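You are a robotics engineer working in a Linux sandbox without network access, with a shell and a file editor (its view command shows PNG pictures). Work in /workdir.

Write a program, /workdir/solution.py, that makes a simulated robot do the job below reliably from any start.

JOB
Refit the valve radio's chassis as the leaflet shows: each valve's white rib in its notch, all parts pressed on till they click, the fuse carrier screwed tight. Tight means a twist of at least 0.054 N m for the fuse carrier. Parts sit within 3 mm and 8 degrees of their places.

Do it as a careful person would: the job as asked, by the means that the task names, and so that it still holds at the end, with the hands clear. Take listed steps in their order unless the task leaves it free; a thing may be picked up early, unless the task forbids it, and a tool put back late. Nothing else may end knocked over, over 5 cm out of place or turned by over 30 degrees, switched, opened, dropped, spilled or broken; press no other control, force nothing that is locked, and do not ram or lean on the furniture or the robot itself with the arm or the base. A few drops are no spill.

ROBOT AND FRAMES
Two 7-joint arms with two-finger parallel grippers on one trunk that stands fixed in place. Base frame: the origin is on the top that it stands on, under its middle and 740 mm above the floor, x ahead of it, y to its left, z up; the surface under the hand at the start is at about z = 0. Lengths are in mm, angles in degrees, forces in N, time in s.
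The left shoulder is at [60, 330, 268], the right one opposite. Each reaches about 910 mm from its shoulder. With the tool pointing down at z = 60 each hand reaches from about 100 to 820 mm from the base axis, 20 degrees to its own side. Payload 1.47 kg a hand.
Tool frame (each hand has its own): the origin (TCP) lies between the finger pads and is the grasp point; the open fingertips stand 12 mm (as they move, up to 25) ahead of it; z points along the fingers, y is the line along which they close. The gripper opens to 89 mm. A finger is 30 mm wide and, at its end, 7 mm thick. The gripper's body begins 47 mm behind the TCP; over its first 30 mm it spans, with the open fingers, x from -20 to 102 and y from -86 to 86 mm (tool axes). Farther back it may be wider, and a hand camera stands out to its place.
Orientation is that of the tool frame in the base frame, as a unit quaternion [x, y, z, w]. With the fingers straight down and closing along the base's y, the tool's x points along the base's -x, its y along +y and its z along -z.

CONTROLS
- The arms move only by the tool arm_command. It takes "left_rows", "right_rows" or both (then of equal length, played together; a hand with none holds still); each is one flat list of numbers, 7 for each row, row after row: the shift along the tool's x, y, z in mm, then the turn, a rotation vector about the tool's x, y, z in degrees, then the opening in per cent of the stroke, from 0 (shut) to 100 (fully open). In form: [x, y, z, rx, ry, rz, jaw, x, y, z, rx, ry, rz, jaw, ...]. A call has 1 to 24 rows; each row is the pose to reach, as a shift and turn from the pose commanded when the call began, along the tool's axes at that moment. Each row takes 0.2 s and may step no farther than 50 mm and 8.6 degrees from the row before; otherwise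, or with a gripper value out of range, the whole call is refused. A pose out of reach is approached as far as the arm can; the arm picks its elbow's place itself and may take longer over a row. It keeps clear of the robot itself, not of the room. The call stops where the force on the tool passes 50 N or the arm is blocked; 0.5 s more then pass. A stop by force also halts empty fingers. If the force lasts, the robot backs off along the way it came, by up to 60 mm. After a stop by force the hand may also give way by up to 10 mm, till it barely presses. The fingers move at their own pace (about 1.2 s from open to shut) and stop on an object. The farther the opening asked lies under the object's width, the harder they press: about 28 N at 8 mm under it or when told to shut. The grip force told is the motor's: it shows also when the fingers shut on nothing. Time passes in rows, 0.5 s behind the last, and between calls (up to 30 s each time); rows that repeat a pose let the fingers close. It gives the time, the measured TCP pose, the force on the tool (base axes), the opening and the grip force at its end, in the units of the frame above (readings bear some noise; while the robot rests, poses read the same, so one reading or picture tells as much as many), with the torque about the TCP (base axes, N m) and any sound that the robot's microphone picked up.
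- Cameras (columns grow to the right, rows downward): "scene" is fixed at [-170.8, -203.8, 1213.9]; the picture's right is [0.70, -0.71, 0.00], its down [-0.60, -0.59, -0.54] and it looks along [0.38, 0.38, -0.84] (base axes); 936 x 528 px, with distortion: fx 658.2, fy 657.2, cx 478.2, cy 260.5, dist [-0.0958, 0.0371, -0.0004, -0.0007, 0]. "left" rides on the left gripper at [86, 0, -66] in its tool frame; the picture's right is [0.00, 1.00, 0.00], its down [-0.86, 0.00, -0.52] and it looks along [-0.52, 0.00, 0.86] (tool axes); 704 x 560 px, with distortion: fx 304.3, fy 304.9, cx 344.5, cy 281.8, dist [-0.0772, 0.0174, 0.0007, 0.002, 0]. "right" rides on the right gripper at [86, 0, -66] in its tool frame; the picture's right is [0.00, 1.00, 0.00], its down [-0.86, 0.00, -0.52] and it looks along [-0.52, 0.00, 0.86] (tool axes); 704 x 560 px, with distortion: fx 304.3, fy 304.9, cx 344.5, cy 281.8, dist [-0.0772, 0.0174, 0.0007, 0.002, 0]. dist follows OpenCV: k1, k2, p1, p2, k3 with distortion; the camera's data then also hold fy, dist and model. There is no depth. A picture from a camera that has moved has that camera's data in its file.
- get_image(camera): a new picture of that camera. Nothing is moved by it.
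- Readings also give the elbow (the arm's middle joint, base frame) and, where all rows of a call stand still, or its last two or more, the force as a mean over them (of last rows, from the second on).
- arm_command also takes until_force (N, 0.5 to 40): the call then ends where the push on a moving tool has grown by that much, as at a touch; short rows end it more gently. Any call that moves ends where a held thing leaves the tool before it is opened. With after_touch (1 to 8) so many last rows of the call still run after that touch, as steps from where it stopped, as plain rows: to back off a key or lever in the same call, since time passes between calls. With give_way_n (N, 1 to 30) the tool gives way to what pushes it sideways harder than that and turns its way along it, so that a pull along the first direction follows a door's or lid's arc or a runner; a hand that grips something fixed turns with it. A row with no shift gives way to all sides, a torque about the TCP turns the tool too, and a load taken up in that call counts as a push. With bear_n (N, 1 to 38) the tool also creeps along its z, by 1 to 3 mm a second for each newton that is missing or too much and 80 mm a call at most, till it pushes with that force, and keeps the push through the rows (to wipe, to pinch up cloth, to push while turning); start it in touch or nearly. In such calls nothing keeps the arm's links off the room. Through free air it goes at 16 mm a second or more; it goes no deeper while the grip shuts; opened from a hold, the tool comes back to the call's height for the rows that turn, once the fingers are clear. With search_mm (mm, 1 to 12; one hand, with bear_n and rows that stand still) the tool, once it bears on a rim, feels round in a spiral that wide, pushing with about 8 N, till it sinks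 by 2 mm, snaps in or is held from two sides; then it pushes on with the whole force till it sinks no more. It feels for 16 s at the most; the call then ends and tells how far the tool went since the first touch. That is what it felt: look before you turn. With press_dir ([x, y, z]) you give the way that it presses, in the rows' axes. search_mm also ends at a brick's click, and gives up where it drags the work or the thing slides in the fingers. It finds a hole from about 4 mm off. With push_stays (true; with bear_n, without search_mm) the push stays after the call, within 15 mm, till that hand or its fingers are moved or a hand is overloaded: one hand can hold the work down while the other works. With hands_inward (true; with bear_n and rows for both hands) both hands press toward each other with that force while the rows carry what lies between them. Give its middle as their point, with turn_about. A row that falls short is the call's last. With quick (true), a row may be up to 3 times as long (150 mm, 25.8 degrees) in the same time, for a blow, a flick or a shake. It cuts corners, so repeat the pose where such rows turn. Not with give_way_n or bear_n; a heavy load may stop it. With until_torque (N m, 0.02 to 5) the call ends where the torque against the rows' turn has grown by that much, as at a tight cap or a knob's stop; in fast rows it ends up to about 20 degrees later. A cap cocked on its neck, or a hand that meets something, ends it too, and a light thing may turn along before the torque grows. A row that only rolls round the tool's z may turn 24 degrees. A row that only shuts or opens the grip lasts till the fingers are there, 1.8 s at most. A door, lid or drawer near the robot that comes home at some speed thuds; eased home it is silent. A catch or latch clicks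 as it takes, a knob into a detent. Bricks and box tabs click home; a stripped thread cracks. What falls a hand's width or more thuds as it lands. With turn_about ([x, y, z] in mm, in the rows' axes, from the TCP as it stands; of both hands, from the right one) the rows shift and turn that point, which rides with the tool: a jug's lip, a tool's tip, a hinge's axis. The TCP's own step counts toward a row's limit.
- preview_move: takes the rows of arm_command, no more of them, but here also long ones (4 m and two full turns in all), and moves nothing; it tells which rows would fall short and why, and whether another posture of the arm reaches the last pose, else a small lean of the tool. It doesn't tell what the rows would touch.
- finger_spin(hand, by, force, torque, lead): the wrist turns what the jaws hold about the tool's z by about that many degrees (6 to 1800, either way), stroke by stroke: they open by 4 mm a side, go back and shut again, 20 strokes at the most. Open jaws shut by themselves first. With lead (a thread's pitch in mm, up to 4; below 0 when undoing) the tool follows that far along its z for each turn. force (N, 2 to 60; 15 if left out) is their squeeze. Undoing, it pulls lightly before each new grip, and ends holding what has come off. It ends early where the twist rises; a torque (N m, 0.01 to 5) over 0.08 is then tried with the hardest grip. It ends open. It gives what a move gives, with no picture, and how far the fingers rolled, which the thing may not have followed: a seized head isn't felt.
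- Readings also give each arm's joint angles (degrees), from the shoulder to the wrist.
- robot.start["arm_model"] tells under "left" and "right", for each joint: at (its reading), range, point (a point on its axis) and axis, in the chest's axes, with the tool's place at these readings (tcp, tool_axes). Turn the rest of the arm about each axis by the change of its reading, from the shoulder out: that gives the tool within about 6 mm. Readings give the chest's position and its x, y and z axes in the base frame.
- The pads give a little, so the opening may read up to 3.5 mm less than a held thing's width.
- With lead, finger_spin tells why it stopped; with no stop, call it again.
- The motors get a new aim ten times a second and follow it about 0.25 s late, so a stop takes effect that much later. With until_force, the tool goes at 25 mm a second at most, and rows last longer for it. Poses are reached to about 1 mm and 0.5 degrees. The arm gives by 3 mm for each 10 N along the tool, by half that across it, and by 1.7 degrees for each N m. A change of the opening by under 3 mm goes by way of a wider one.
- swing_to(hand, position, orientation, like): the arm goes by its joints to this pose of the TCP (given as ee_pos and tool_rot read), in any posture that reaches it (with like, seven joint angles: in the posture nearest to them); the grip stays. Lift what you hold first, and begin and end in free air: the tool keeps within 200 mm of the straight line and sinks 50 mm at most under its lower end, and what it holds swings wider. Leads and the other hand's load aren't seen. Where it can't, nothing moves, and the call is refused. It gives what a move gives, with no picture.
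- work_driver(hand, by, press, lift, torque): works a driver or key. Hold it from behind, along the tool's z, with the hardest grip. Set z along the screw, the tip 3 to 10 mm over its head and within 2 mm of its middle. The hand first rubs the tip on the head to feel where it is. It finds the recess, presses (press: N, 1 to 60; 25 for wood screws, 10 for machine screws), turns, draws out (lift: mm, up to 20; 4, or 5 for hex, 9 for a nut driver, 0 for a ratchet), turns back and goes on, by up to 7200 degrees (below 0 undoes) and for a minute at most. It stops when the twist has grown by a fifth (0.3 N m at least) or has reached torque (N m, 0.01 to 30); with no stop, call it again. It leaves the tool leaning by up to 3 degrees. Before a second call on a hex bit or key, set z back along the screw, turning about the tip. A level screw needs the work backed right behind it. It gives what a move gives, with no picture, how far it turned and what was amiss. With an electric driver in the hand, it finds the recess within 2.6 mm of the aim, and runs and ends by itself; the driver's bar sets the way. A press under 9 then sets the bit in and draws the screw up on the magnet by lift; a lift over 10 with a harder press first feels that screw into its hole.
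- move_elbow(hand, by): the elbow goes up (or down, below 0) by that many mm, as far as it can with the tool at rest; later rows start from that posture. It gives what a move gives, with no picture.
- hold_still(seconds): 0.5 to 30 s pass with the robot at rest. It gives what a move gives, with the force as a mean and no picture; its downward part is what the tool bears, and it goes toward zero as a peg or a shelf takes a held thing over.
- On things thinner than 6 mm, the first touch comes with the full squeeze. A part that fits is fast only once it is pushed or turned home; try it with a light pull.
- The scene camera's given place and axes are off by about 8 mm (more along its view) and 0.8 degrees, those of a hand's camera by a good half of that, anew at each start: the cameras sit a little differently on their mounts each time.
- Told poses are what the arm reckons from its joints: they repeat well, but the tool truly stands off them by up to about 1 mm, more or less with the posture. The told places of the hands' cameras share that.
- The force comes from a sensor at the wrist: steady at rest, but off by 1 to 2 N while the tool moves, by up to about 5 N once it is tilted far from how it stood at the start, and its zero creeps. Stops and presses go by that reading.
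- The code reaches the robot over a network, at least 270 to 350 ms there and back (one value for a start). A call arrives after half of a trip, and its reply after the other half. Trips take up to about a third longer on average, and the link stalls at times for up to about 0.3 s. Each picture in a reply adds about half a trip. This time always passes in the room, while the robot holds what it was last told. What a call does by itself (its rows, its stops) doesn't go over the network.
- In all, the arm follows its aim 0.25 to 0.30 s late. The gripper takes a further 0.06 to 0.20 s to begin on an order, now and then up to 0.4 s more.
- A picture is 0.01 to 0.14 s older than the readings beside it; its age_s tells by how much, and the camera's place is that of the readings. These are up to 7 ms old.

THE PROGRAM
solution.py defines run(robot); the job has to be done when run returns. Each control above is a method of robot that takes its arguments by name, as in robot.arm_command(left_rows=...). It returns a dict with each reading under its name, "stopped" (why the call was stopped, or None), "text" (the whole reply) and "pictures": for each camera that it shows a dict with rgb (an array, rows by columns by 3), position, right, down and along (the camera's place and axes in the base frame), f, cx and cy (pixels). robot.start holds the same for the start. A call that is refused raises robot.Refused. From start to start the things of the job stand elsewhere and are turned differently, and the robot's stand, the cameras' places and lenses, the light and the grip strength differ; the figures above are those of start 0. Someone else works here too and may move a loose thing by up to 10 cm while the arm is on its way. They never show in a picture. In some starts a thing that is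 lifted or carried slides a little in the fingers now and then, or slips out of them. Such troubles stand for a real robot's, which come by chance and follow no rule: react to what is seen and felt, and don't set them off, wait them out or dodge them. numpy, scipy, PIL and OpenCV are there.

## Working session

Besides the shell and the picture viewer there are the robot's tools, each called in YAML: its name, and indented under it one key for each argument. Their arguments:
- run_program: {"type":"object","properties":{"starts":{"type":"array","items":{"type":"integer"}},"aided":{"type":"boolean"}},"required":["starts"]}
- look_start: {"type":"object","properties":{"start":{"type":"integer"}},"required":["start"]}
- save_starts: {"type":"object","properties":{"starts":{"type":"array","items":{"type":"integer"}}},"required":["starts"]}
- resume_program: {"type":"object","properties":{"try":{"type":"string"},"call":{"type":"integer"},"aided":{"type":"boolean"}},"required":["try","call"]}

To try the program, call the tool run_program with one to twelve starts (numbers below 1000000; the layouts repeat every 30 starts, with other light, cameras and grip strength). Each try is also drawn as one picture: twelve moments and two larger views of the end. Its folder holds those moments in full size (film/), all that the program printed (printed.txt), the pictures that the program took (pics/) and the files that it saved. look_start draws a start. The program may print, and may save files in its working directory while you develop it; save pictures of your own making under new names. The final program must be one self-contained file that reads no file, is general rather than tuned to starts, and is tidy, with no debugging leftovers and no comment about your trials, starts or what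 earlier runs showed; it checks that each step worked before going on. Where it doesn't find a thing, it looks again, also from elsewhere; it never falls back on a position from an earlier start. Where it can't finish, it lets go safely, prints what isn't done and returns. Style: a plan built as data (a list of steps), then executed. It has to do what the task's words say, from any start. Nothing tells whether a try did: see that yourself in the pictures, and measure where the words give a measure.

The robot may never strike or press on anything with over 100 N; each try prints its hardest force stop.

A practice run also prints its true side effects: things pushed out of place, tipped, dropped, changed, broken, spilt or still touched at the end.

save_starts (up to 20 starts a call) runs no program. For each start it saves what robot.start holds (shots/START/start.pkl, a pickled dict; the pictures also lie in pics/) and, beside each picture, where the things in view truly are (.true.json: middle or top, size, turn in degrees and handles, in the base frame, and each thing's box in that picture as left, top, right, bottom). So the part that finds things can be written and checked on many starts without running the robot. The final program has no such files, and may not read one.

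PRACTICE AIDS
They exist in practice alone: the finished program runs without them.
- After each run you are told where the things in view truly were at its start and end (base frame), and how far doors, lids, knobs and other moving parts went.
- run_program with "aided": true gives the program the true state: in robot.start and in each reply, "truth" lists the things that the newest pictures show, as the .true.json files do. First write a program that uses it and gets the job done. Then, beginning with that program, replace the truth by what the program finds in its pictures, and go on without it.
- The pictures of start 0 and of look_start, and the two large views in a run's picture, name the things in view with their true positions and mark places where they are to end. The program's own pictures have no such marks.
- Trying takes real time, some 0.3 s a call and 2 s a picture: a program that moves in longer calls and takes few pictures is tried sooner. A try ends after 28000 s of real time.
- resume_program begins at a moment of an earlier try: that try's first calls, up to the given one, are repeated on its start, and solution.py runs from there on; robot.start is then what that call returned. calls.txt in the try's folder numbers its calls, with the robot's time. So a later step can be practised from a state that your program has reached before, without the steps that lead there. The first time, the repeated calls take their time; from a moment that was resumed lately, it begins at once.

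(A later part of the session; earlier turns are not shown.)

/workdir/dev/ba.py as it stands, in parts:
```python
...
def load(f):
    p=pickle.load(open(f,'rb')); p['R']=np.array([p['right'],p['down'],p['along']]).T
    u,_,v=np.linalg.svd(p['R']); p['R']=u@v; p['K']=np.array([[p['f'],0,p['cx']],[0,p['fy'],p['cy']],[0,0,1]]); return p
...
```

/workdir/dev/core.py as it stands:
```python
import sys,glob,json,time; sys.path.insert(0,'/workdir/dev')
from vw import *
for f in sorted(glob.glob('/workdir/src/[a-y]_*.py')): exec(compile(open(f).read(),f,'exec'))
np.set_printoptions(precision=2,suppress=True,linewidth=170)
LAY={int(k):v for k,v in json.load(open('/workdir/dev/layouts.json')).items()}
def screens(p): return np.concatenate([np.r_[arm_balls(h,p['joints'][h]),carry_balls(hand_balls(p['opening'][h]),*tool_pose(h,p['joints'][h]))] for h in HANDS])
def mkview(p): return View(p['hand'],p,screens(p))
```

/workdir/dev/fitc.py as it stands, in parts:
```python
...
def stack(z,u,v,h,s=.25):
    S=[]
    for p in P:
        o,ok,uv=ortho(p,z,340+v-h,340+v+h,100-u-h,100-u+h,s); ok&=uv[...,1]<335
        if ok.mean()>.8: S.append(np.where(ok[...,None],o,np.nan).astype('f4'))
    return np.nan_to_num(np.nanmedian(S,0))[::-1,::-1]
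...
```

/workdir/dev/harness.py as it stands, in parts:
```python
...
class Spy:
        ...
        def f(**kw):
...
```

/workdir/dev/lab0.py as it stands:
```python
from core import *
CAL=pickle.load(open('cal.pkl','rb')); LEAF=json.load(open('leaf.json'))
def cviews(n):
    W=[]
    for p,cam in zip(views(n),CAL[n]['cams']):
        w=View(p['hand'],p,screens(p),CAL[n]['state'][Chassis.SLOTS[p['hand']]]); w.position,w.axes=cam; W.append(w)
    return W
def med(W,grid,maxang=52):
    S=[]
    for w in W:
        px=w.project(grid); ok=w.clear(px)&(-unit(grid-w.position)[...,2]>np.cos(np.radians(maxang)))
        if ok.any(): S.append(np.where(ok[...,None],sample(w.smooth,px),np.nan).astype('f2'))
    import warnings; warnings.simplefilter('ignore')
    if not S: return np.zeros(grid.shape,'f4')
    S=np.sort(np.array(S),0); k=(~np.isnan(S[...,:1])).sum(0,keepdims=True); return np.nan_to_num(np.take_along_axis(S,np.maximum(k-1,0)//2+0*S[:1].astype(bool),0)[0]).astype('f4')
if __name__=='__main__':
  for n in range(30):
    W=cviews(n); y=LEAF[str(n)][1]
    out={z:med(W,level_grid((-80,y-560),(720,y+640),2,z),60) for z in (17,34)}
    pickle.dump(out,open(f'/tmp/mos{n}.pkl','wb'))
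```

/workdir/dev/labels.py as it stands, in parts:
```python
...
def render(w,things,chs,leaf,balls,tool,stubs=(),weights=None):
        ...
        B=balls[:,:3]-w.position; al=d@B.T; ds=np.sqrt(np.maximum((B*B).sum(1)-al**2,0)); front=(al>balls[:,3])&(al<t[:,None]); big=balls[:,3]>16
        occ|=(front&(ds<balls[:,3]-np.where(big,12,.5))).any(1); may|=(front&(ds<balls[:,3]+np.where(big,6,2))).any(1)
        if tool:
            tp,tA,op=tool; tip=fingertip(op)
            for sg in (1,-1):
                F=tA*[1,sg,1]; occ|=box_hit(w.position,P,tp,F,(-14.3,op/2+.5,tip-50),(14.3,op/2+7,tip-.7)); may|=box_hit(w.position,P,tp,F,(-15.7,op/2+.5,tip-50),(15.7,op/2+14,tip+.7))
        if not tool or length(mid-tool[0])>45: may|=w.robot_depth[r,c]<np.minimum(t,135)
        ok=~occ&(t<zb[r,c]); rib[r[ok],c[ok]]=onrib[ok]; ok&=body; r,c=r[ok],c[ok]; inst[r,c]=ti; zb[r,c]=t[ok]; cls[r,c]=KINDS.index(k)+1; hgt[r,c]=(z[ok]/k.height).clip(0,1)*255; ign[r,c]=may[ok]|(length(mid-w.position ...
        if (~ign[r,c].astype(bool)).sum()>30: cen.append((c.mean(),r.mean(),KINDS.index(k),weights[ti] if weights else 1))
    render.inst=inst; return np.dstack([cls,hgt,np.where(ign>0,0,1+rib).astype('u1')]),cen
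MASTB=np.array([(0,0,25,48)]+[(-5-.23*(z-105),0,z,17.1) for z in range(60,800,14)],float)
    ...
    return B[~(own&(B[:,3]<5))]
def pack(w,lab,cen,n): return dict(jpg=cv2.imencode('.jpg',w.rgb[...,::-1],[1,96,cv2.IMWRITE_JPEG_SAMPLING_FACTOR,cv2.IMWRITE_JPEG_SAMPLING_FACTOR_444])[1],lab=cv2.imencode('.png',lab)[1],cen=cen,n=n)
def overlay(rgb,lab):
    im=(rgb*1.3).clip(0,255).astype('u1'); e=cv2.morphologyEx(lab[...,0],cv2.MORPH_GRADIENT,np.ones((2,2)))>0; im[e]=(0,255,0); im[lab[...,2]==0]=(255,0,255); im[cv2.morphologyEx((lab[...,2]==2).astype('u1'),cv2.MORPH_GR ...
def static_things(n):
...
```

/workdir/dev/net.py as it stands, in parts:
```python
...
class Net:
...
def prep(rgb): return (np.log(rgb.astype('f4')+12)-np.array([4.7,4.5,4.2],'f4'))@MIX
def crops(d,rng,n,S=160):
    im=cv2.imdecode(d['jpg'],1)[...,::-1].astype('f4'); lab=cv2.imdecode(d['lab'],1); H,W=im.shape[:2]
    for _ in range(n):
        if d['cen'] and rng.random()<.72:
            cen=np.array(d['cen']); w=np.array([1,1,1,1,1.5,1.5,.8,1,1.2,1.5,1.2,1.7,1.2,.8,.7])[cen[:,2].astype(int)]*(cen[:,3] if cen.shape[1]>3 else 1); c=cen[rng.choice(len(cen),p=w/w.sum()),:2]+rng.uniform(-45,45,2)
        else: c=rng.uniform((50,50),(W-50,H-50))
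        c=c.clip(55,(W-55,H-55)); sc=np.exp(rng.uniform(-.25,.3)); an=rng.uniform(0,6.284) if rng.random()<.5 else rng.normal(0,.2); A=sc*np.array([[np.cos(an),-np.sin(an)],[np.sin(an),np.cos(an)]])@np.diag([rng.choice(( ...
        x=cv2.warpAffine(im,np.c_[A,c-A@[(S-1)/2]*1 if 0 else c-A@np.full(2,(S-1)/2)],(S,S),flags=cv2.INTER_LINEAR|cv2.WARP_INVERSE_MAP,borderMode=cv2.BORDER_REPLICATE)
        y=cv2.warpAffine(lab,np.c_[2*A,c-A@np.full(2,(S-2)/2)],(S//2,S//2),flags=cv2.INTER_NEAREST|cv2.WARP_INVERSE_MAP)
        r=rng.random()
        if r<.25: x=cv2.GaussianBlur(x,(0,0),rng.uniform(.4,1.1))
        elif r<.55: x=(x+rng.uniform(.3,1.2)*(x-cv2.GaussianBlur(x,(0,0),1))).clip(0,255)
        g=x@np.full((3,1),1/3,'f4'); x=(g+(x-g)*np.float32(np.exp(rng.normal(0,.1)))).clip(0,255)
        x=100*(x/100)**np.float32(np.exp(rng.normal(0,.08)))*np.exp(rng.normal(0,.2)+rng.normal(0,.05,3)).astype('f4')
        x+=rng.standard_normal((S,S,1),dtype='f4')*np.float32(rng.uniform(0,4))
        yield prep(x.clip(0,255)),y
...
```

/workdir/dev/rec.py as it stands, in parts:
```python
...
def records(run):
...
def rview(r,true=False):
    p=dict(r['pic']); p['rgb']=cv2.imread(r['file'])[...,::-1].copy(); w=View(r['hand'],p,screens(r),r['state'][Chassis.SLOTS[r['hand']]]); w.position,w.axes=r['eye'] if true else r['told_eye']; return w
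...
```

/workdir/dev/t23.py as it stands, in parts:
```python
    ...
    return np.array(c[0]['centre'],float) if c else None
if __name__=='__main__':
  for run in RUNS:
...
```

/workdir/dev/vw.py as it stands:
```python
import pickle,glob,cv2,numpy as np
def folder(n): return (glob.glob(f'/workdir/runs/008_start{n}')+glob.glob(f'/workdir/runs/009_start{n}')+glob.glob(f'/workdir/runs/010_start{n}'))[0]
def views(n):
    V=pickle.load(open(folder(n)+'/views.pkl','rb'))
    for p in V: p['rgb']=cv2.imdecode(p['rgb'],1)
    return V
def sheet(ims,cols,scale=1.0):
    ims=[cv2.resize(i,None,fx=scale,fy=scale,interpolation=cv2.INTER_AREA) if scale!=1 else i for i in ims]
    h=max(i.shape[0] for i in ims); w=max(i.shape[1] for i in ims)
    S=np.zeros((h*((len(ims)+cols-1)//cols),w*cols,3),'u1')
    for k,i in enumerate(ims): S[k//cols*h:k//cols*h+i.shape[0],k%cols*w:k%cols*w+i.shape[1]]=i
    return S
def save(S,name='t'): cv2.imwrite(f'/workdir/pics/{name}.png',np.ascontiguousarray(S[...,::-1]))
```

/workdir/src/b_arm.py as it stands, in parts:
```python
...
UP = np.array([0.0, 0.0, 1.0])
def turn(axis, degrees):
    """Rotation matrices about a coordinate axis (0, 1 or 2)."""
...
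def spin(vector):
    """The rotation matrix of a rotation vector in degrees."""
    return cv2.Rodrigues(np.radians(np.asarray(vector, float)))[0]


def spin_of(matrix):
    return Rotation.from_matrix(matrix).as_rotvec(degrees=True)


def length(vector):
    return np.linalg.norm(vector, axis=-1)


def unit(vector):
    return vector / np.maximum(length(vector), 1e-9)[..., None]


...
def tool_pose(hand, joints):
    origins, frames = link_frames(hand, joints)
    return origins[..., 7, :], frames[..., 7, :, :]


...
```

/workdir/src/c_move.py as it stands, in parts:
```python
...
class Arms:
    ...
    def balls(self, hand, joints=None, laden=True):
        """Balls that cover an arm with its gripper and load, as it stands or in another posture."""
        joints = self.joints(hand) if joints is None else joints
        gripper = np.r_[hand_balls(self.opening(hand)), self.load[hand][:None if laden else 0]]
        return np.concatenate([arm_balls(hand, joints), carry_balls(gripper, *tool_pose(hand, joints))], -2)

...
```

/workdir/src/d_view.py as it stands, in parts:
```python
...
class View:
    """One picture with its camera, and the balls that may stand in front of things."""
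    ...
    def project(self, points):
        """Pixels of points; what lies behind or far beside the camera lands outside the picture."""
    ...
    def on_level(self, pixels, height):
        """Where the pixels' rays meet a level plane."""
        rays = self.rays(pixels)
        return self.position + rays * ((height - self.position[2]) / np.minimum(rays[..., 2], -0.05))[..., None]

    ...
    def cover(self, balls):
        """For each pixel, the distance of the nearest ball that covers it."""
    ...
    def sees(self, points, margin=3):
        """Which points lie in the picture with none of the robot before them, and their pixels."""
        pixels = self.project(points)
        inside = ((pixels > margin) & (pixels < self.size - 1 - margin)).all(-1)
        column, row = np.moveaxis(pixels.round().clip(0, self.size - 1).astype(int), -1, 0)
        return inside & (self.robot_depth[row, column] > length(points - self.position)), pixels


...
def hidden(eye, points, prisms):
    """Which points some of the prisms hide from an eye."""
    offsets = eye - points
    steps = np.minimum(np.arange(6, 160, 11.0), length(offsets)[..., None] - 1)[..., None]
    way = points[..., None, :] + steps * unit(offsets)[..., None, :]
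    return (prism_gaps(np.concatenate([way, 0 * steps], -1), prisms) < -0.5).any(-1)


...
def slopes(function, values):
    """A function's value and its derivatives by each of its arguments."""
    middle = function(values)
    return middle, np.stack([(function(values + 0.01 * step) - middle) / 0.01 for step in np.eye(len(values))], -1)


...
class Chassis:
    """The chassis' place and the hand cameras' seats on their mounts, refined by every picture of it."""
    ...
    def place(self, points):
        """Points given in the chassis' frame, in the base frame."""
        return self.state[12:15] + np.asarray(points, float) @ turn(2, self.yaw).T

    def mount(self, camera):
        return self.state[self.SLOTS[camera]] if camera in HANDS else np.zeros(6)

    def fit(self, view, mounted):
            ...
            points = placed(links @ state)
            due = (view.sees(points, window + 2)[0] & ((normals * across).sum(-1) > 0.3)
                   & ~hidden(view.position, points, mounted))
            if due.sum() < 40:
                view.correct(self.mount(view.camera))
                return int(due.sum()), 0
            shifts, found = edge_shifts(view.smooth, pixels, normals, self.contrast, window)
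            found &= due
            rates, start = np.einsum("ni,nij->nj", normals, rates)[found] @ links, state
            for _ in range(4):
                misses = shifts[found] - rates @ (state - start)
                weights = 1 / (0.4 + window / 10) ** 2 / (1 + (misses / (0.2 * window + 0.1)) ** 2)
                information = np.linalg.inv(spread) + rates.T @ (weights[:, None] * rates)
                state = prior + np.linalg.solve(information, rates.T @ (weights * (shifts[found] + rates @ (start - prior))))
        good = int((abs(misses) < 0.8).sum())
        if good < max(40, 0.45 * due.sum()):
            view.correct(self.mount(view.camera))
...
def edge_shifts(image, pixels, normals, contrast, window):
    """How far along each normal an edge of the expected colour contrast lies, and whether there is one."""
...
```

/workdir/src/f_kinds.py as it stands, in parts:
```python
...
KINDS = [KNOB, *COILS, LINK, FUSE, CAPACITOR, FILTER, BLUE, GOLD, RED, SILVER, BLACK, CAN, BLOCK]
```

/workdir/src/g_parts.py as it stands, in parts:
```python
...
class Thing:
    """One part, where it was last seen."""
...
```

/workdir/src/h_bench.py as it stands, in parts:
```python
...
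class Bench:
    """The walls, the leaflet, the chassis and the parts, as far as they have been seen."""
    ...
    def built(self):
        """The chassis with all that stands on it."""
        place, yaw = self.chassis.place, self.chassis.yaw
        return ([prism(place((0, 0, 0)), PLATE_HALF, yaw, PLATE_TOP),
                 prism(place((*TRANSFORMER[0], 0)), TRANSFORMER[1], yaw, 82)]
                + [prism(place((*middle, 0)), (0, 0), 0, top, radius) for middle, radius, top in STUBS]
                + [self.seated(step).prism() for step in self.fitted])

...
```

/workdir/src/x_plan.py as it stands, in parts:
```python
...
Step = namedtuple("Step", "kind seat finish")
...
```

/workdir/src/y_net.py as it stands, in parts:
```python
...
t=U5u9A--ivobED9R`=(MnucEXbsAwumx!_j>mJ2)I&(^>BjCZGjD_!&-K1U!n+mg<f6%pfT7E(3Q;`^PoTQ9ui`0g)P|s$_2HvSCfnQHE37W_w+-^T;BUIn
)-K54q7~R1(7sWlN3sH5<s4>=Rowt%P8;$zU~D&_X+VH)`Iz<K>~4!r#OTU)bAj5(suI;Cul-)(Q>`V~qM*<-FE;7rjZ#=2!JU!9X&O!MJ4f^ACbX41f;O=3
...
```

```bash
cd /workdir/dev; cat > t24.py <<'E'
"""free camera poses relative to the chassis for each picture"""
from lab2 import *
def free(r):
    w=rview(r,True); C=Chassis(); C.state=r['state']; P=C.place(C.points); O=C.outward@turn(2,C.yaw).T
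    b=Bench.__new__(Bench); b.chassis=C; b.fitted=[Step(KINDS[i],s,None) for i,s in r['fitted']]; mounted=b.built()
    if r['held']: w.robot_depth=np.minimum(w.robot_depth,w.cover(Thing(KINDS[r['held'][0]],*r['held'][1:]).balls()))
    p0,A0=r['eye']; x=np.zeros(6)
    def proj(v,Q=P): w.position=p0+v[:3]; w.axes=spin(v[3:])@A0; return w.project(Q)
    for win in (4,3,2,2):
        px,J=slopes(proj,x); al,ac=proj(x,P+np.cross(UP,O))-px,proj(x,P+O)-px; N=unit(al[:,::-1]*(1,-1)); N*=np.sign((N*ac).sum(-1))[:,None]
        due=w.sees(P,win+2)[0]&((N*ac).sum(-1)>.3)&~hidden(w.position,P,mounted); s,f=edge_shifts(w.smooth,px,N,C.contrast,win); f&=due
        if f.sum()<60: return None
        J=np.einsum('ni,nij->nj',N,J)[f]; s=s[f]; d=np.zeros(6)
        for _ in range(4): wt=1/(1+((s-J@d)/(.2*win+.1))**2)/.36; H=J.T@(wt[:,None]*J)+np.eye(6)*1e-3; d=np.linalg.solve(H,J.T@(wt*s))
        x=x+d
    proj(x); T=turn(2,C.yaw); told=View(r['hand'],{**r['pic'],'rgb':w.rgb},np.zeros((0,4))).told
    ct=[t for t in r['truth'] if 'chassis' in t['name']]
    return dict(call=r['call'],hand=r['hand'],pos=w.position,axes=w.axes,H=H,chassis=r['state'][12:],told=told,joints=r['joints'][r['hand']],tcp=r['tcp'],phase=r['phase'],true=ct[0] if ct else None,n=f.sum())
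if __name__=='__main__':
  for run in sys.argv[1:]:
    F=[f for f in (free(r) for r in records(run) if r['found']>60) if f]; pickle.dump(F,open(f'/tmp/free_{run}.pkl','wb')); print(run,len(F))
E
time OMP_NUM_THREADS=1 python3 t24.py 012_start95 012_start92 012_start101 012_start90 012_start94 012_start96
```

```text
012_start95 137
012_start92 132
012_start101 142
012_start90 141
012_start94 50
012_start96 86
real	0m44.675s
user	0m38.873s
sys	0m5.139s
```

```bash
cd /workdir/dev; cat > t25.py <<'E'
from lab2 import *
def resid(f,ch,mount,extra=np.zeros(6),base=np.zeros(3),dq=np.zeros(7),tilt=np.zeros(2)):
    T=spin((*tilt,0))@turn(2,ch[3]-f['chassis'][3]); pos=ch[:3]+T@(f['pos']-f['chassis'][:3]); A=T@f['axes']; p0,A0=f['told']
    p=p0+A0@mount[:3]+base; B=A0@spin(mount[3:]); B=spin(extra[3:])@B
    if dq.any():
        (t0,R0),(t1,R1)=tool_pose(f['hand'],f['joints']),tool_pose(f['hand'],f['joints']+dq); p=t1+R1@R0.T@(p-t0); B=R1@R0.T@B
    return np.r_[pos-p,spin_of(A@B.T)]
if __name__=='__main__':
  for run in ('012_start95','012_start92','012_start101','012_start90','012_start94','012_start96'):
    F=[f for f in pickle.load(open(f'/tmp/free_{run}.pkl','rb')) if f['hand']=='left' and f['n']>100][:45]
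    L=[np.linalg.cholesky(np.linalg.inv(np.linalg.inv(f['H'])+np.diag([.25]*3+[.04]*3)**2)).T for f in F]; c0=F[-1]['chassis']
    print(run,len(F),'true',F[0]['true']['centre'],F[0]['true']['yaw'],F[-1]['true']['centre'],'state',c0)
    for name,n,un in (('plain',0,lambda x:{}),('base rot',3,lambda x:dict(extra=np.r_[0,0,0,x])),('rot+tilt',5,lambda x:dict(extra=np.r_[0,0,0,x[:3]],tilt=x[3:])),('joints',7,lambda x:dict(dq=x))):
        fun=lambda x:np.r_[np.concatenate([l@resid(f,c0+x[:4],x[4:10],**un(x[10:])) for f,l in zip(F,L)]),x[10:]/.5]
        o=least_squares(fun,np.full(10+n,.01),loss='soft_l1',diff_step=None,max_nfev=12); print('   %-9s cost %5.0f ch'%(name,o.cost),(c0+o.x[:4]).round(1),'mount',o.x[4:10].round(1),o.x[10:].round(2))
E
time OMP_NUM_THREADS=1 python3 t25.py
```

```text
012_start95 45 true [264.0, 145.0, 48.0] -91.0 [264.0, 145.0, 48.0] state [265.43 144.61   0.01 268.81]
   plain     cost   129 ch [265.8 145.   -0.1 268.9] mount [ 1.   3.7 -4.5  0.1  0.1  0.4] []
   base rot  cost   114 ch [265.5 144.9  -0.1 268.9] mount [ 1.1  3.7 -4.4  0.1  0.   0.5] [-0.01  0.09  0.13]
   rot+tilt  cost   121 ch [265.2 145.1  -1.4 268.9] mount [ 1.2  3.  -3.3  0.1  0.   0.5] [0.02 0.13 0.16 0.05 0.07]
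   joints    cost   111 ch [265.6 145.    0.7 268.9] mount [ 1.1  3.9 -5.   0.1  0.1  0.4] [-0.06 -0.06  0.01  0.02  0.07  0.06 -0.02]
012_start92 45 true [340.0, 150.0, 48.0] -90.0 [340.0, 150.0, 48.0] state [338.15 148.42   0.45 269.98]
   plain     cost   157 ch [337.9 148.1   2.3 269.9] mount [-0.2 -2.6  3.8 -0.1 -0.1  0.3] []
   base rot  cost    91 ch [337.7 148.3   0.2 269.9] mount [-0.2 -3.5  5.4 -0.1 -0.   0.3] [ 0.11  0.04 -0.07]
   rot+tilt  cost    91 ch [337.6 148.4   0.6 269.9] mount [-0.2 -3.3  5.  -0.1 -0.   0.3] [ 0.12  0.07 -0.07  0.02  0.04]
   joints    cost   110 ch [337.7 148.4   1.2 269.9] mount [-0.4 -3.3  4.9 -0.1  0.1  0.2] [ 0.02 -0.08 -0.01 -0.04 -0.1   0.15 -0.09]
012_start101 45 true [291.0, 45.0, 48.0] 1.0 [291.0, 46.0, 48.0] state [292.34  45.76   0.86   0.51]
   plain     cost   146 ch [293.1  46.3   0.9   0.7] mount [ 1.   2.8  4.9 -0.4 -0.1  0.2] []
   base rot  cost   123 ch [293.2  46.3   2.2   0.7] mount [ 1.   3.4  3.9 -0.4 -0.1  0. ] [-0.08  0.04 -0.11]
   rot+tilt  cost    99 ch [292.5  46.4   0.5   0.7] mount [ 1.   3.1  5.5 -0.3 -0.1  0.1] [-0.09  0.14 -0.08 -0.01  0.08]
   joints    cost   167 ch [292.2  45.9   1.5   0.6] mount [ 0.6  4.1  3.6 -0.3  0.1 -0.3] [ 0.    0.11  0.04  0.1   0.08 -0.21 -0.6 ]
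012_start90 45 true [332.0, 370.0, 48.0] -90.0 [332.0, 370.0, 48.0] state [332.47 371.49  -0.48 270.42]
   plain     cost   136 ch [332.5 371.8  -0.1 270.4] mount [ 3.8 -4.8 -4.5 -0.2  0.2  0.6] []
   base rot  cost   139 ch [332.7 371.8   0.1 270.4] mount [ 3.8 -4.6 -4.7 -0.2  0.2  0.6] [ 0.02 -0.05 -0.11]
   rot+tilt  cost   125 ch [332.3 372.1  -0.1 270.4] mount [ 3.8 -4.7 -4.6 -0.2  0.2  0.5] [ 0.03  0.   -0.14  0.06  0.07]
   joints    cost   149 ch [333.1 371.6  -0.2 270.4] mount [ 1.5 -4.7 -3.6 -0.1  0.8 -0.5] [ 0.07  0.09  0.   -0.2  -0.    0.08 -1.29]
012_start94 39 true [305.0, 175.0, 48.0] -88.0 [304.0, 176.0, 48.0] state [303.03 176.02  -0.21 272.06]
   plain     cost   256 ch [301.9 176.4  -2.3 271.9] mount [ 1.7 -1.1 -6.3  0.2 -0.5 -0.2] []
   base rot  cost   257 ch [302.9 176.3  -3.7 272. ] mount [ 1.5 -0.8 -6.3  0.2 -0.5 -0.2] [-0.05 -0.15  0.09]
   rot+tilt  cost   179 ch [302.4 175.9  -1.4 272. ] mount [ 1.7 -0.3 -7.3  0.1 -0.6 -0.2] [-0.15 -0.01  0.12 -0.06  0.14]
   joints    cost   308 ch [303.6 175.9  -1.7 271.9] mount [ 0.7 -1.8 -3.9  0.2 -0.3 -0.7] [ 0.53  0.03 -0.56 -0.61 -0.26  0.46 -0.49]
012_start96 45 true [340.0, 50.0, 48.0] -90.0 [340.0, 50.0, 48.0] state [340.44  50.37   0.28 269.98]
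   plain     cost   257 ch [340.8  49.4  -0.2 270.2] mount [ 3.4  1.3  0.1  0.2 -0.5  0.6] []
   base rot  cost   104 ch [340.8  51.2   0.1 270.1] mount [ 5.3  1.7  0.   0.2 -0.5  0.6] [ 0.    0.07 -0.08]
   rot+tilt  cost    91 ch [340.9  51.8   0.3 270.1] mount [ 5.7  1.9 -0.3  0.3 -0.5  0.6] [ 0.03 -0.   -0.05  0.04 -0.03]
   joints    cost   218 ch [340.6  50.2   0.1 270.2] mount [ 1.5  0.8  0.1  0.2  0.3 -0.6] [ 0.02 -0.06 -0.07 -0.01  0.01  0.06 -1.48]
real	0m44.369s
user	0m43.717s
sys	0m0.093s
```

```bash
cd /workdir/dev; cat > t26.py <<'E'
from lab2 import *
for run in ('012_start95','012_start92','012_start101','012_start90','012_start94','012_start96'):
    F=[f for f in pickle.load(open(f'/tmp/free_{run}.pkl','rb')) if f['hand']=='left']
    A=np.concatenate([np.c_[f['tcp'][1],np.eye(3)] for f in F]); b=np.concatenate([f['told'][0]-f['tcp'][0] for f in F]); x=np.linalg.lstsq(A,b,rcond=None)[0]
    rot=np.array([spin_of(f['tcp'][1].T@f['told'][1]) for f in F])
    print(run,x,np.std(A@x-b).round(2),rot.mean(0),rot.std(0))
E
OMP_NUM_THREADS=1 python3 t26.py; cat ../runs/012_start92/pics/$(ls ../runs/012_start92/pics | grep json | head -5 | tail -1) | head -c 1500
```

```text
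012_start95 [ 86.46   0.   -66.28   1.63   0.32  -0.44] 0.24 [-24.39 -24.42  87.61] [0.09 0.08 0.06]
012_start92 [ 86.41   0.01 -66.19  -1.85  -1.3   -0.53] 0.27 [-24.38 -24.37  87.54] [0.14 0.12 0.07]
012_start101 [ 86.47  -0.01 -66.43   1.96   0.94  -0.7 ] 0.3 [-24.37 -24.37  87.49] [0.12 0.14 0.07]
012_start90 [ 86.4    0.01 -66.28   0.86   2.14  -0.57] 0.35 [-24.4  -24.41  87.52] [0.1  0.09 0.07]
012_start94 [ 86.44   0.01 -66.22  -1.99   0.94  -0.48] 0.26 [-24.4  -24.39  87.56] [0.1  0.12 0.09]
012_start96 [ 86.46   0.02 -66.46   0.81   1.3   -0.59] 0.23 [-24.39 -24.38  87.43] [0.07 0.06 0.06]
{"position": [371.5, -282.3, 604.8], "right": [-0.5817, -0.8134, 0.0009], "down": [-0.8132, 0.5816, 0.02], "along": [-0.0169, 0.0109, -0.9998], "f": 304.3, "cx": 344.5, "cy": 281.8, "fy": 304.9, "dist": [-0.0772, 0.0174, 0.0007, 0.002, 0], "model": "radial", "age_s": 0.023}
```

```bash
cd /workdir/dev; tail -3 /tmp/train3.log; cat > t27.py <<'E'
from net import *
from vw import *
PAL=np.array([(0,0,0),(150,90,40),(200,0,255),(255,255,0),(0,255,0),(255,255,255),(255,150,150),(255,128,0),(0,255,255),(0,80,255),(200,160,0),(255,0,0),(170,170,200),(255,0,160),(0,160,130),(120,200,80)],'u1')
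P=pickle.load(open(sys.argv[1],'rb')); N=Net(P); D=pickle.load(open(f'../data/{sys.argv[2]}.pkl','rb')); ims=[]
for i in map(int,sys.argv[3:]):
    rgb=cv2.imdecode(D[i]['jpg'],1)[...,::-1].copy(); y,_=N.run(prep(rgb)); L=y[...,:16].argmax(-1); a=cv2.resize((rgb*1.3).clip(0,255).astype('u1'),None,fx=.5,fy=.5,interpolation=cv2.INTER_AREA); b=a//2; b[L>0]=PAL[L[L>0]]; b[y[...,17]>0]=(0,0,0); ims+=[a,b]
save(sheet(ims,6))
E
OMP_NUM_THREADS=1 python3 t27.py w3.pkl r012_start96 20 30 41 55 70 85 100 108 115 125 135 150
```

```text
3000 481 loss 0.6185 h 0.158 miss 0.370 fp 0.252 rib miss 0.907 fp 0.145
3250 521 loss 0.6317 h 0.157 miss 0.386 fp 0.287 rib miss 0.897 fp 0.189
3500 556 loss 0.6335 h 0.163 miss 0.373 fp 0.264 rib miss 0.872 fp 0.166
```

View /workdir/pics/t.png

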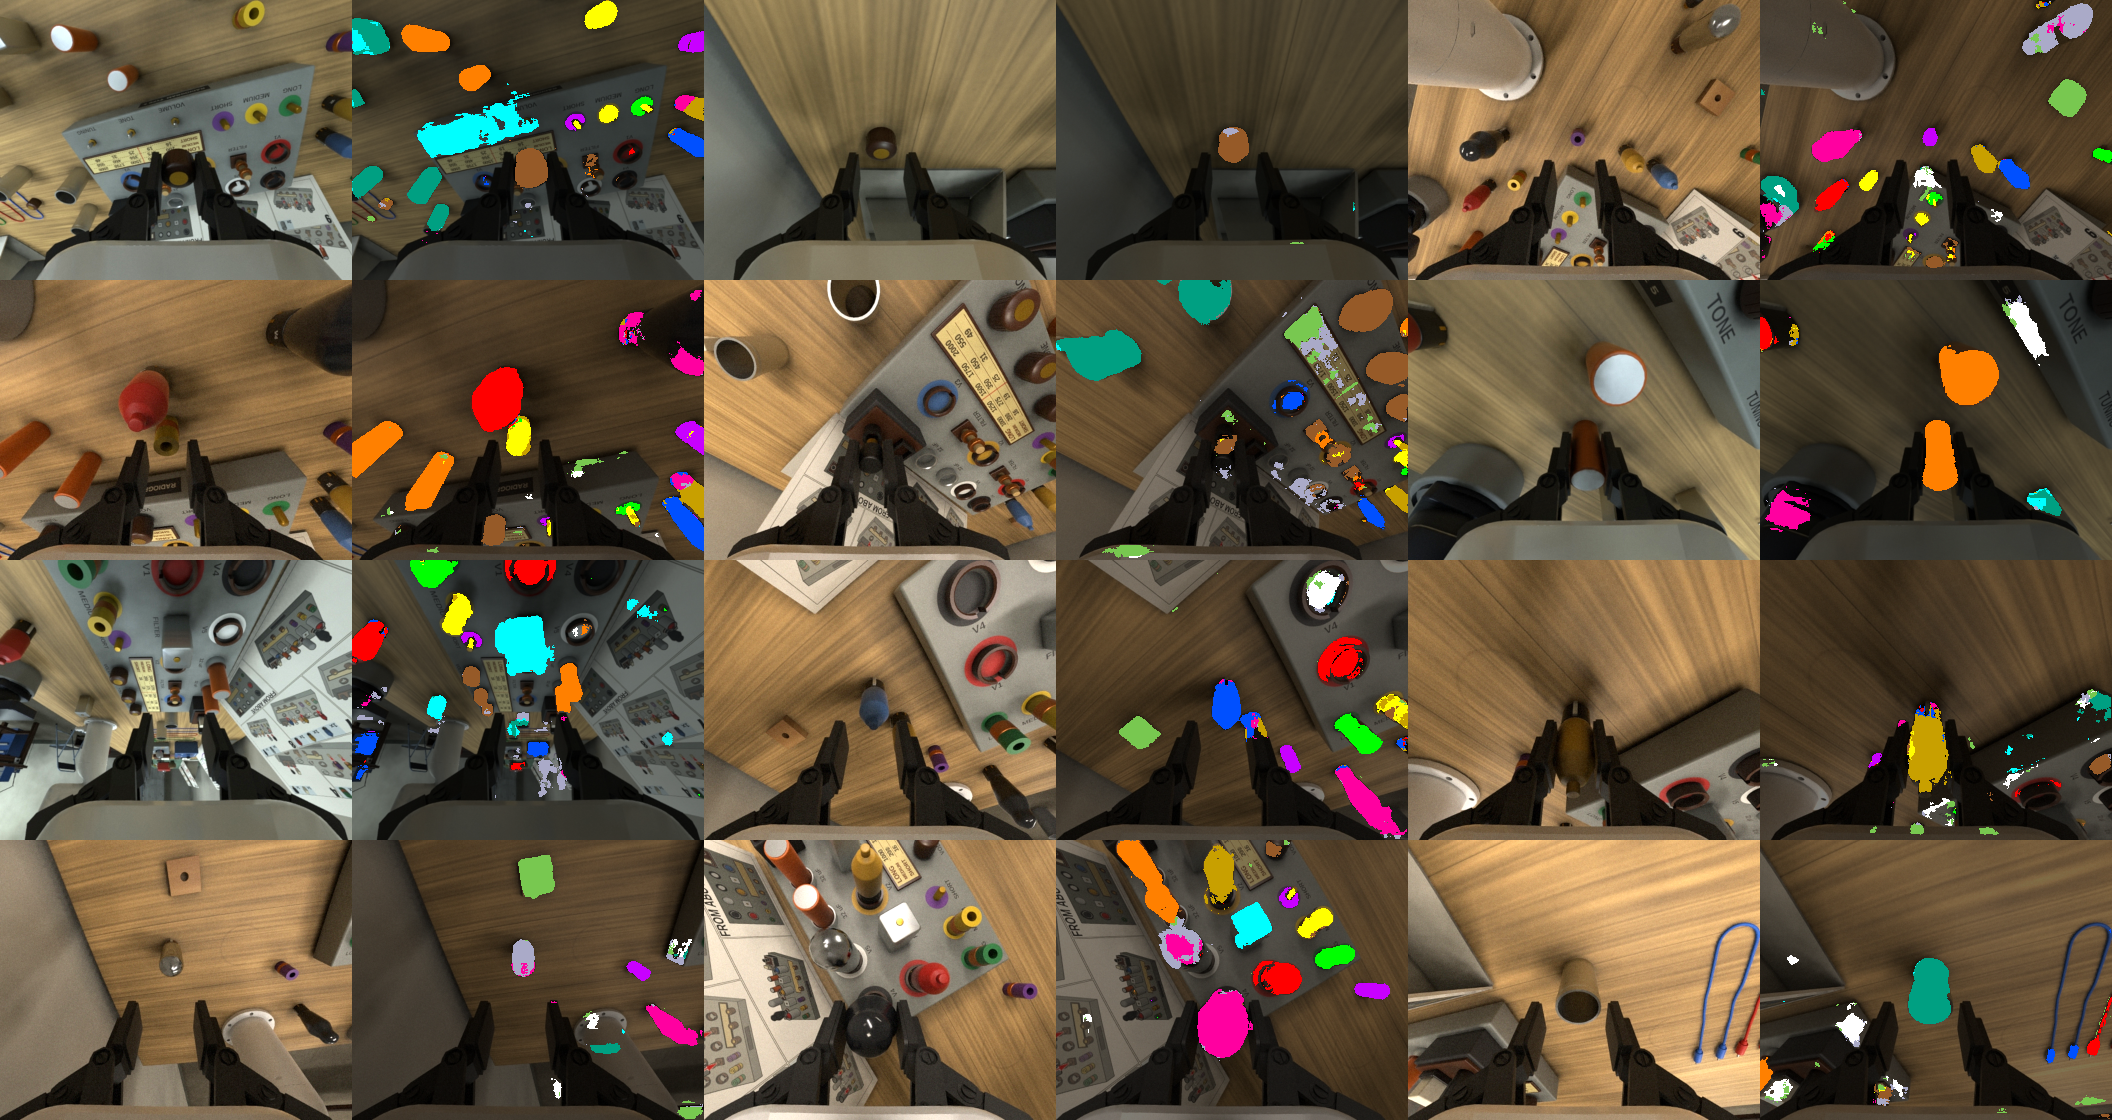

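```bash
cd /workdir/dev; pkill -f dev/net.py; python3 - <<'E'
def sub(f,a,b):
    s=open(f).read(); assert a in s,(f,a); open(f,'w').write(s.replace(a,b))
sub('labels.py',"cen.append((c.mean(),r.mean(),KINDS.index(k),weights[ti] if weights else 1))","cen.append((c.mean(),r.mean(),KINDS.index(k),weights[ti] if weights else 1,w.focal[0]/length(mid-w.position)))")
sub('labels.py',"np.where(ign>0,0,1+rib).astype('u1')","np.where(ign>0,0,1+rib+2*(10*w.focal[0]/zb).round().clip(0,120)).astype('u1')")
sub('labels.py',"cen=cen,n=n)","cen=cen,n=n,plane=(w.focal[0]/length(w.on_level(np.stack(np.meshgrid(np.arange(16,704,32.),np.arange(16,576,32.)),-1),30)-w.position)).astype('f2'))")
sub('labels.py',"(lab[...,2]==2).astype('u1')","((lab[...,2]>0)&(lab[...,2]%2==0)).astype('u1')")
sub('net.py',"""    for _ in range(n):
        if d['cen']""","""    half=None
    for _ in range(n):
        if d['cen']""")
sub('net.py',"w=np.array([1,1,1,1,1.5,1.5,.8,1,1.2,1.5,1.2,1.7,1.2,.8,.7])[cen[:,2].astype(int)]*(cen[:,3] if cen.shape[1]>3 else 1); c=cen[rng.choice(len(cen),p=w/w.sum()),:2]+rng.uniform(-45,45,2)",
 "w=np.array([1,1,1,1,1.5,1.7,.8,1,1.2,1.5,1.2,1.7,1.2,.8,.7])[cen[:,2].astype(int)]*cen[:,3]*np.where((cen[:,4]<4)&(cen[:,4]>.5),1,.05); u=cen[rng.choice(len(cen),p=w/w.sum())]; z=1+(u[4]>rng.uniform(1.5,2.1)); c=u[:2]+rng.uniform(-45,45,2)*z")
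sub('net.py',"else: c=rng.uniform((50,50),(W-50,H-50))","else: c=rng.uniform((50,50),(W-50,H-50)); z=1+(d['plane'][int(c[1]//32),int(c[0]//32)]>rng.uniform(1.5,2.1))")
sub('net.py',"c=c.clip(55,(W-55,H-55)); sc=np.exp(rng.uniform(-.25,.3))","c=c.clip(55*z,(W-55*z,H-55*z)); sc=np.exp(rng.uniform(-.2,.25))")
sub('net.py',"x=cv2.warpAffine(im,np.c_[A,c-A@[(S-1)/2]*1 if 0 else c-A@np.full(2,(S-1)/2)]","if z==2 and half is None: half=cv2.resize(im,None,fx=.5,fy=.5,interpolation=cv2.INTER_AREA)\n        x=cv2.warpAffine(im if z==1 else half,np.c_[A,(c+.5)/z-.5-A@np.full(2,(S-1)/2)]")
sub('net.py',"y=cv2.warpAffine(lab,np.c_[2*A,c-A@np.full(2,(S-2)/2)],(S//2,S//2),flags=cv2.INTER_NEAREST|cv2.WARP_INVERSE_MAP)",
 "y=cv2.warpAffine(lab,np.c_[2*z*A,c-z*A@np.full(2,(S-2)/2)],(S//2,S//2),flags=cv2.INTER_NEAREST|cv2.WARP_INVERSE_MAP)\n        v=y[...,2]; q=(v.astype('i2')-1)//2/(10*z*sc); y[...,2]=np.where((v==0)|(q>2.5)|(y[...,0]>0)&(q<.42),0,2-v%2)")
sub('net.py',"x+=rng.standard_normal((S,S,1),dtype='f4')*np.float32(rng.uniform(0,4))","x+=rng.standard_normal((S,S,1),dtype='f4')*np.float32(rng.uniform(0,4)/z*(rng.random()<.6))")
E
R=$(ls ../runs | grep '^01[12]_'); A=$(echo $R | tr ' ' '\n' | awk 'NR%2' | tr '\n' ' '); B=$(echo $R | tr ' ' '\n' | awk 'NR%2==0' | tr '\n' ' ')
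export OMP_NUM_THREADS=1 OPENBLAS_NUM_THREADS=1
(python3 lab3.py $(seq 0 2 29) $A > /tmp/l1.log 2>&1 & python3 lab3.py $(seq 1 2 29) $B > /tmp/l2.log 2>&1; wait; cd ..; HOLD=[6] nohup nice python3 dev/net.py dev/w4.pkl 40000 0.004 dev/w3.pkl > /tmp/train4.log 2>&1 & ) > /dev/null 2>&1 &
sleep 45; cat /tmp/l1.log /tmp/l2.log; grep -h -A1 "pick black" ../runs/012_*/log.txt | head -3; grep -h -A9 "pick black" ../runs/012_*/log.txt | grep -B1 "held" | cut -c1-140
```

```text
0 [0.5  0.12 0.  ] 32
2 [-0.12  0.5   0.  ] 33
4 [-1.75  0.25  0.  ] 37
6 [-0.75 -0.5   0.  ] 32
8 [-0.31 -0.12  0.  ] 30
10 [-0.75 -0.88  0.  ] 39
12 [-0.12 -0.69  0.  ] 36
14 [ 1.5  -0.12  0.  ] 32
16 [-1.    0.25  0.  ] 31
1 [ 0.5  -0.62  0.  ] 31
3 [0.38 0.12 0.  ] 45
5 [-0.12 -0.88  0.  ] 45
7 [ 0.62 -0.75  0.  ] 38
9 [-0.88 -0.5   0.  ] 33
11 [ 1.62 -0.62  0.  ] 35
13 [0.56 0.62 0.  ] 28
15 [1.19 0.38 0.  ] 30
== pick black valve left [ 42.1 502.8   0.0] pitch 15 cost 24 standing
   129 swing l 272.6  [ 44.4 505.8 205.3] F [-0.3 -0.1  1.0] M 0.06 -0.07 0.0 o 30.9 0.2 
--
   135 arm_c l 283.4  [ 44.8 504.8  73.9] F [ 0.4 -0.7  1.5] M 0.13 0.02 -0.03 o 40.7 28.7 
   136 look l chassis 0/0  held true-est(tool) [ 0.3  0.3 -0.1] yaw 0.2 tilt 1 cpu 0.2
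--
   493 arm_c l 965.4  [480.9 609.0  71.1] F [0.0 0.2 0.9] M -0.03 0.0 0.0 o 40.3 28.0 
   494 look l chassis 0/0  held true-est(tool) [-1.5  0.7  0.0] yaw -0.1 tilt 2 cpu 0.2
--
   696 arm_c l 1336.4  [337.1 374.8  71.3] F [-1.0  0.3  0.2] M -0.04 -0.08 0.01 o 40.4 27.9 
   697 look l chassis 0/0  held true-est(tool) [-0.8  0.3 -0.9] yaw 0.0 tilt 2 cpu 0.1
--
   724 arm_c l 1387.3  [355.7 261.4  70.5] F [-0.1  0.9  0.3] M -0.06 -0.02 0.0 o 40.4 26.4 
   725 look l chassis 0/42  held true-est(tool) [-0.5  0.3 -0.3] yaw 0.0 tilt 2 cpu 0.2
--
   409 arm_c l 856.5  [124.5 486.8  74.0] F [ 1.2 -0.1 -0.3] M 0.0 0.14 -0.03 o 40.7 26.8 
   410 look l chassis 64/85 [-1.1 -0.7 -0.6] held true-est(tool) [-1.6  0.4 -0.2] yaw -0.1 tilt 2 cpu 0.2
--
   745 arm_c l 1650.0  [503.3 618.5  70.5] F [-0.4  1.3  0.3] M -0.22 -0.07 -0.01 o 40.5 25.4 
   746 look l chassis 0/9  held true-est(tool) [-0.7 -0.5 -0.5] yaw 0.2 tilt 2 cpu 0.1
--
   419 arm_c l 883.2  [503.1 349.8  70.9] F [-0.2 -0.4  0.0] M 0.04 -0.07 -0.02 o 40.6 22.6 
   420 look l chassis 0/2  held true-est(tool) [ 0.5  0.2 -0.1] yaw -0.2 tilt 0 cpu 0.2
--
   598 arm_c l 1236.8  [233.5 648.6  70.5] F [ 0.7 -0.1 -0.7] M -0.04 0.07 -0.05 o 40.7 25.7 
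   599 look l chassis 0/0  held true-est(tool) [-3.8 -0.2 -0.2] yaw -1.2 tilt 0 cpu 0.1
--
   640 arm_c l 1328.6  [224.1 560.8  70.3] F [ 0.6  0.5 -0.5] M -0.06 0.06 -0.04 o 40.3 25.9 
   641 look l chassis 0/0  held true-est(tool) [-1.2 -0.5 -0.2] yaw -0.2 tilt 2 cpu 0.1
--
   667 arm_c l 1389.5  [358.9 409.5  69.9] F [ 0.6  0.2 -0.6] M -0.04 0.06 -0.03 o 40.3 26.2 
   668 look l chassis 0/33  held true-est(tool) [ 1.1  0.1 -0.3] yaw -0.4 tilt 1 cpu 0.2
--
   471 arm_c l 954.7  [366.2 247.7  70.1] F [0.3 0.1 0.3] M 0.0 0.05 0.0 o 40.4 26.6 
   472 look l chassis 0/18  held true-est(tool) [-1.0  0.9 -0.4] yaw 0.4 tilt 1 cpu 0.2
--
   181 arm_c l 379.0  [323.7 458.2  70.4] F [0.2 0.1 0.4] M -0.05 0.02 0.0 o 40.3 27.9 
   182 look l chassis 50/102 [-1.0 -0.6  0.1] held true-est(tool) [ 1.1  1.0 -0.3] yaw -0.1 tilt 1 cpu 0.2
--
   759 arm_c l 1498.8  [311.9 422.2  69.8] F [-0.3 -0.8 -0.8] M 0.1 -0.02 -0.01 o 40.3 25.0 
   760 look l chassis 0/25  held true-est(tool) [-2.4  0.3 -0.4] yaw 0.1 tilt 1 cpu 0.2
--
   421 arm_c l 852.9  [111.6 210.6  75.0] F [-0.4 -0.3  0.4] M 0.03 -0.06 -0.04 o 40.8 27.7 
   422 look l chassis 0/0  held true-est(tool) [-0.2 -0.2 -0.1] yaw -0.1 tilt 0 cpu 0.2
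--
   427 arm_c l 876.4  [333.2 431.0  70.4] F [-0.4  0.6  1.0] M -0.06 -0.07 0.01 o 40.5 24.1 
   428 look l chassis 0/11  held true-est(tool) [-2.4 -0.3 -0.3] yaw 0.0 tilt 0 cpu 0.1
--
   454 arm_c l 933.1  [ 331.0 -143.0   70.0] F [-0.5  0.6  0.8] M -0.07 -0.01 0.02 o 40.5 23.6 
   455 look l chassis 44/82 [ 0.6 -0.0  0.5] held true-est(tool) [-0.8  0.8 -0.2] yaw 0.0 tilt 1 cpu 0.2
```

```bash
cd /workdir/dev; cat > t28.py <<'E'
from core import *
import collections
G=collections.defaultdict(list)
for f in sorted(glob.glob('/workdir/runs/012_*/moves.pkl')):
    M=pickle.load(open(f,'rb'))
    for a,b in zip(M,M[1:]):
        if a[1]!=b[1] or b[0]-a[0]>2 or a[2]!=b[2]: continue
        ea,eb=a[4][0]-a[3][0],b[4][0]-b[3][0]; ra,rb=spin_of(a[4][1]@a[3][1].T),spin_of(b[4][1]@b[3][1].T); d=length(b[3][0]-a[3][0])
        G[(b[2],'until' if 'until_force' in b[6] else 'plain','short' if d<6 else 'long')].append(np.r_[ea,eb,ra,rb,length((b[3][0]-a[3][0])[:2])])
for k,v in G.items():
    v=np.array(v)
    if len(v)<15: continue
    print(k,len(v),'prev mean',v[:,:3].mean(0),'sd',v[:,:3].std(0),'now mean',v[:,3:6].mean(0),'sd',v[:,3:6].std(0),'corr',np.array([np.corrcoef(v[:,i],v[:,i+3])[0,1] for i in range(3)]),'rot sd',v[:,9:12].std(0),'corr',np.array([np.corrcoef(v[:,i+6],v[:,i+9])[0,1] for i in range(3)]))
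M=pickle.load(open('/workdir/runs/012_start96/moves.pkl','rb'))
for m in M[:24]: print(m[0],m[2],m[3][0],m[4][0]-m[3][0],m[6])
E
OMP_NUM_THREADS=1 python3 t28.py
```

```text
('pick', 'until', 'long') 247 prev mean [ 0.05 -0.03 -0.01] sd [0.3  0.31 0.26] now mean [ 0.05 -0.01 -0.05] sd [0.3  0.31 0.33] corr [ 0.38  0.39 -0.01] rot sd [0.16 0.15 0.17] corr [0.38 0.33 0.3 ]
('fit', 'plain', 'short') 237 prev mean [-0.04  0.03 -0.02] sd [0.34 0.34 0.3 ] now mean [0.1  0.03 0.06] sd [0.37 0.34 0.36] corr [0.3  0.29 0.34] rot sd [0.17 0.17 0.16] corr [0.23 0.25 0.22]
55 pick [ 391.9  -299.38   52.27] [ 0.4  -0.22 -0.07] {'step': 15, 'dwell': 1}
57 pick [ 391.67 -298.66   29.37] [ 0.23  0.06 -0.17] {'step': 5, 'until_force': 4}
60 pick [ 391.67 -298.66  161.3 ] [ 0.53 -0.14  0.5 ] {'step': 20}
63 fit [260.26  43.89  95.35] [0.24 0.11 0.25] {'step': 15, 'dwell': 1}
65 fit [259.77  44.17  95.05] [0.53 0.03 0.65] {'step': 15, 'dwell': 1}
68 fit [260.7   44.4  160.87] [-1.   -0.1   0.83] {'step': 20}
73 pick [ 399.99 -368.94   52.87] [0.31 0.44 0.13] {'step': 15, 'dwell': 1}
75 pick [ 400.04 -369.51   29.17] [0.36 0.51 0.43] {'step': 5, 'until_force': 4}
78 pick [ 400.04 -369.51  161.3 ] [0.56 0.21 0.4 ] {'step': 20}
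81 fit [260.75 -20.45  95.66] [ 0.15  0.25 -0.26] {'step': 15, 'dwell': 1}
83 fit [260.6  -20.47  95.5 ] [0.3  0.27 0.1 ] {'step': 15, 'dwell': 1}
87 fit [260.   -20.3  161.27] [-0.4  -0.5  -0.17] {'step': 20}
93 pick [ 629.9  -183.65   55.38] [ 0.5   0.15 -0.18] {'step': 15, 'dwell': 1}
95 pick [ 629.65 -183.67   32.53] [-0.15  0.07 -0.23] {'step': 5, 'until_force': 4}
98 pick [ 629.65 -183.67  164.35] [-0.35  0.37  0.05] {'step': 20}
102 fit [263.16 -83.07  98.22] [ 0.04  0.67 -0.12] {'step': 15, 'dwell': 1}
104 fit [263.4  -82.99  97.88] [-0.1   0.59  0.42] {'step': 15, 'dwell': 1}
108 fit [263.8  -81.3  163.93] [0.3  0.3  0.57] {'step': 20}
115 pick [224.08 281.21  71.28] [ 0.02 -0.11 -0.08] {'step': 15, 'dwell': 1}
117 other [224.08 281.21 173.35] [ 0.12 -0.01  0.35] {'step': 20}
121 pick [223.62 280.41  71.58] [-0.12  0.39 -0.08] {'step': 15, 'dwell': 1}
123 other [223.62 280.41 173.35] [ 0.18 -0.51  0.45] {'step': 20}
127 pick [225.07 284.63  71.28] [ 0.53  0.07 -0.28] {'step': 15, 'dwell': 1}
129 other [225.07 284.63 173.35] [0.13 0.27 0.25] {'step': 20}
```

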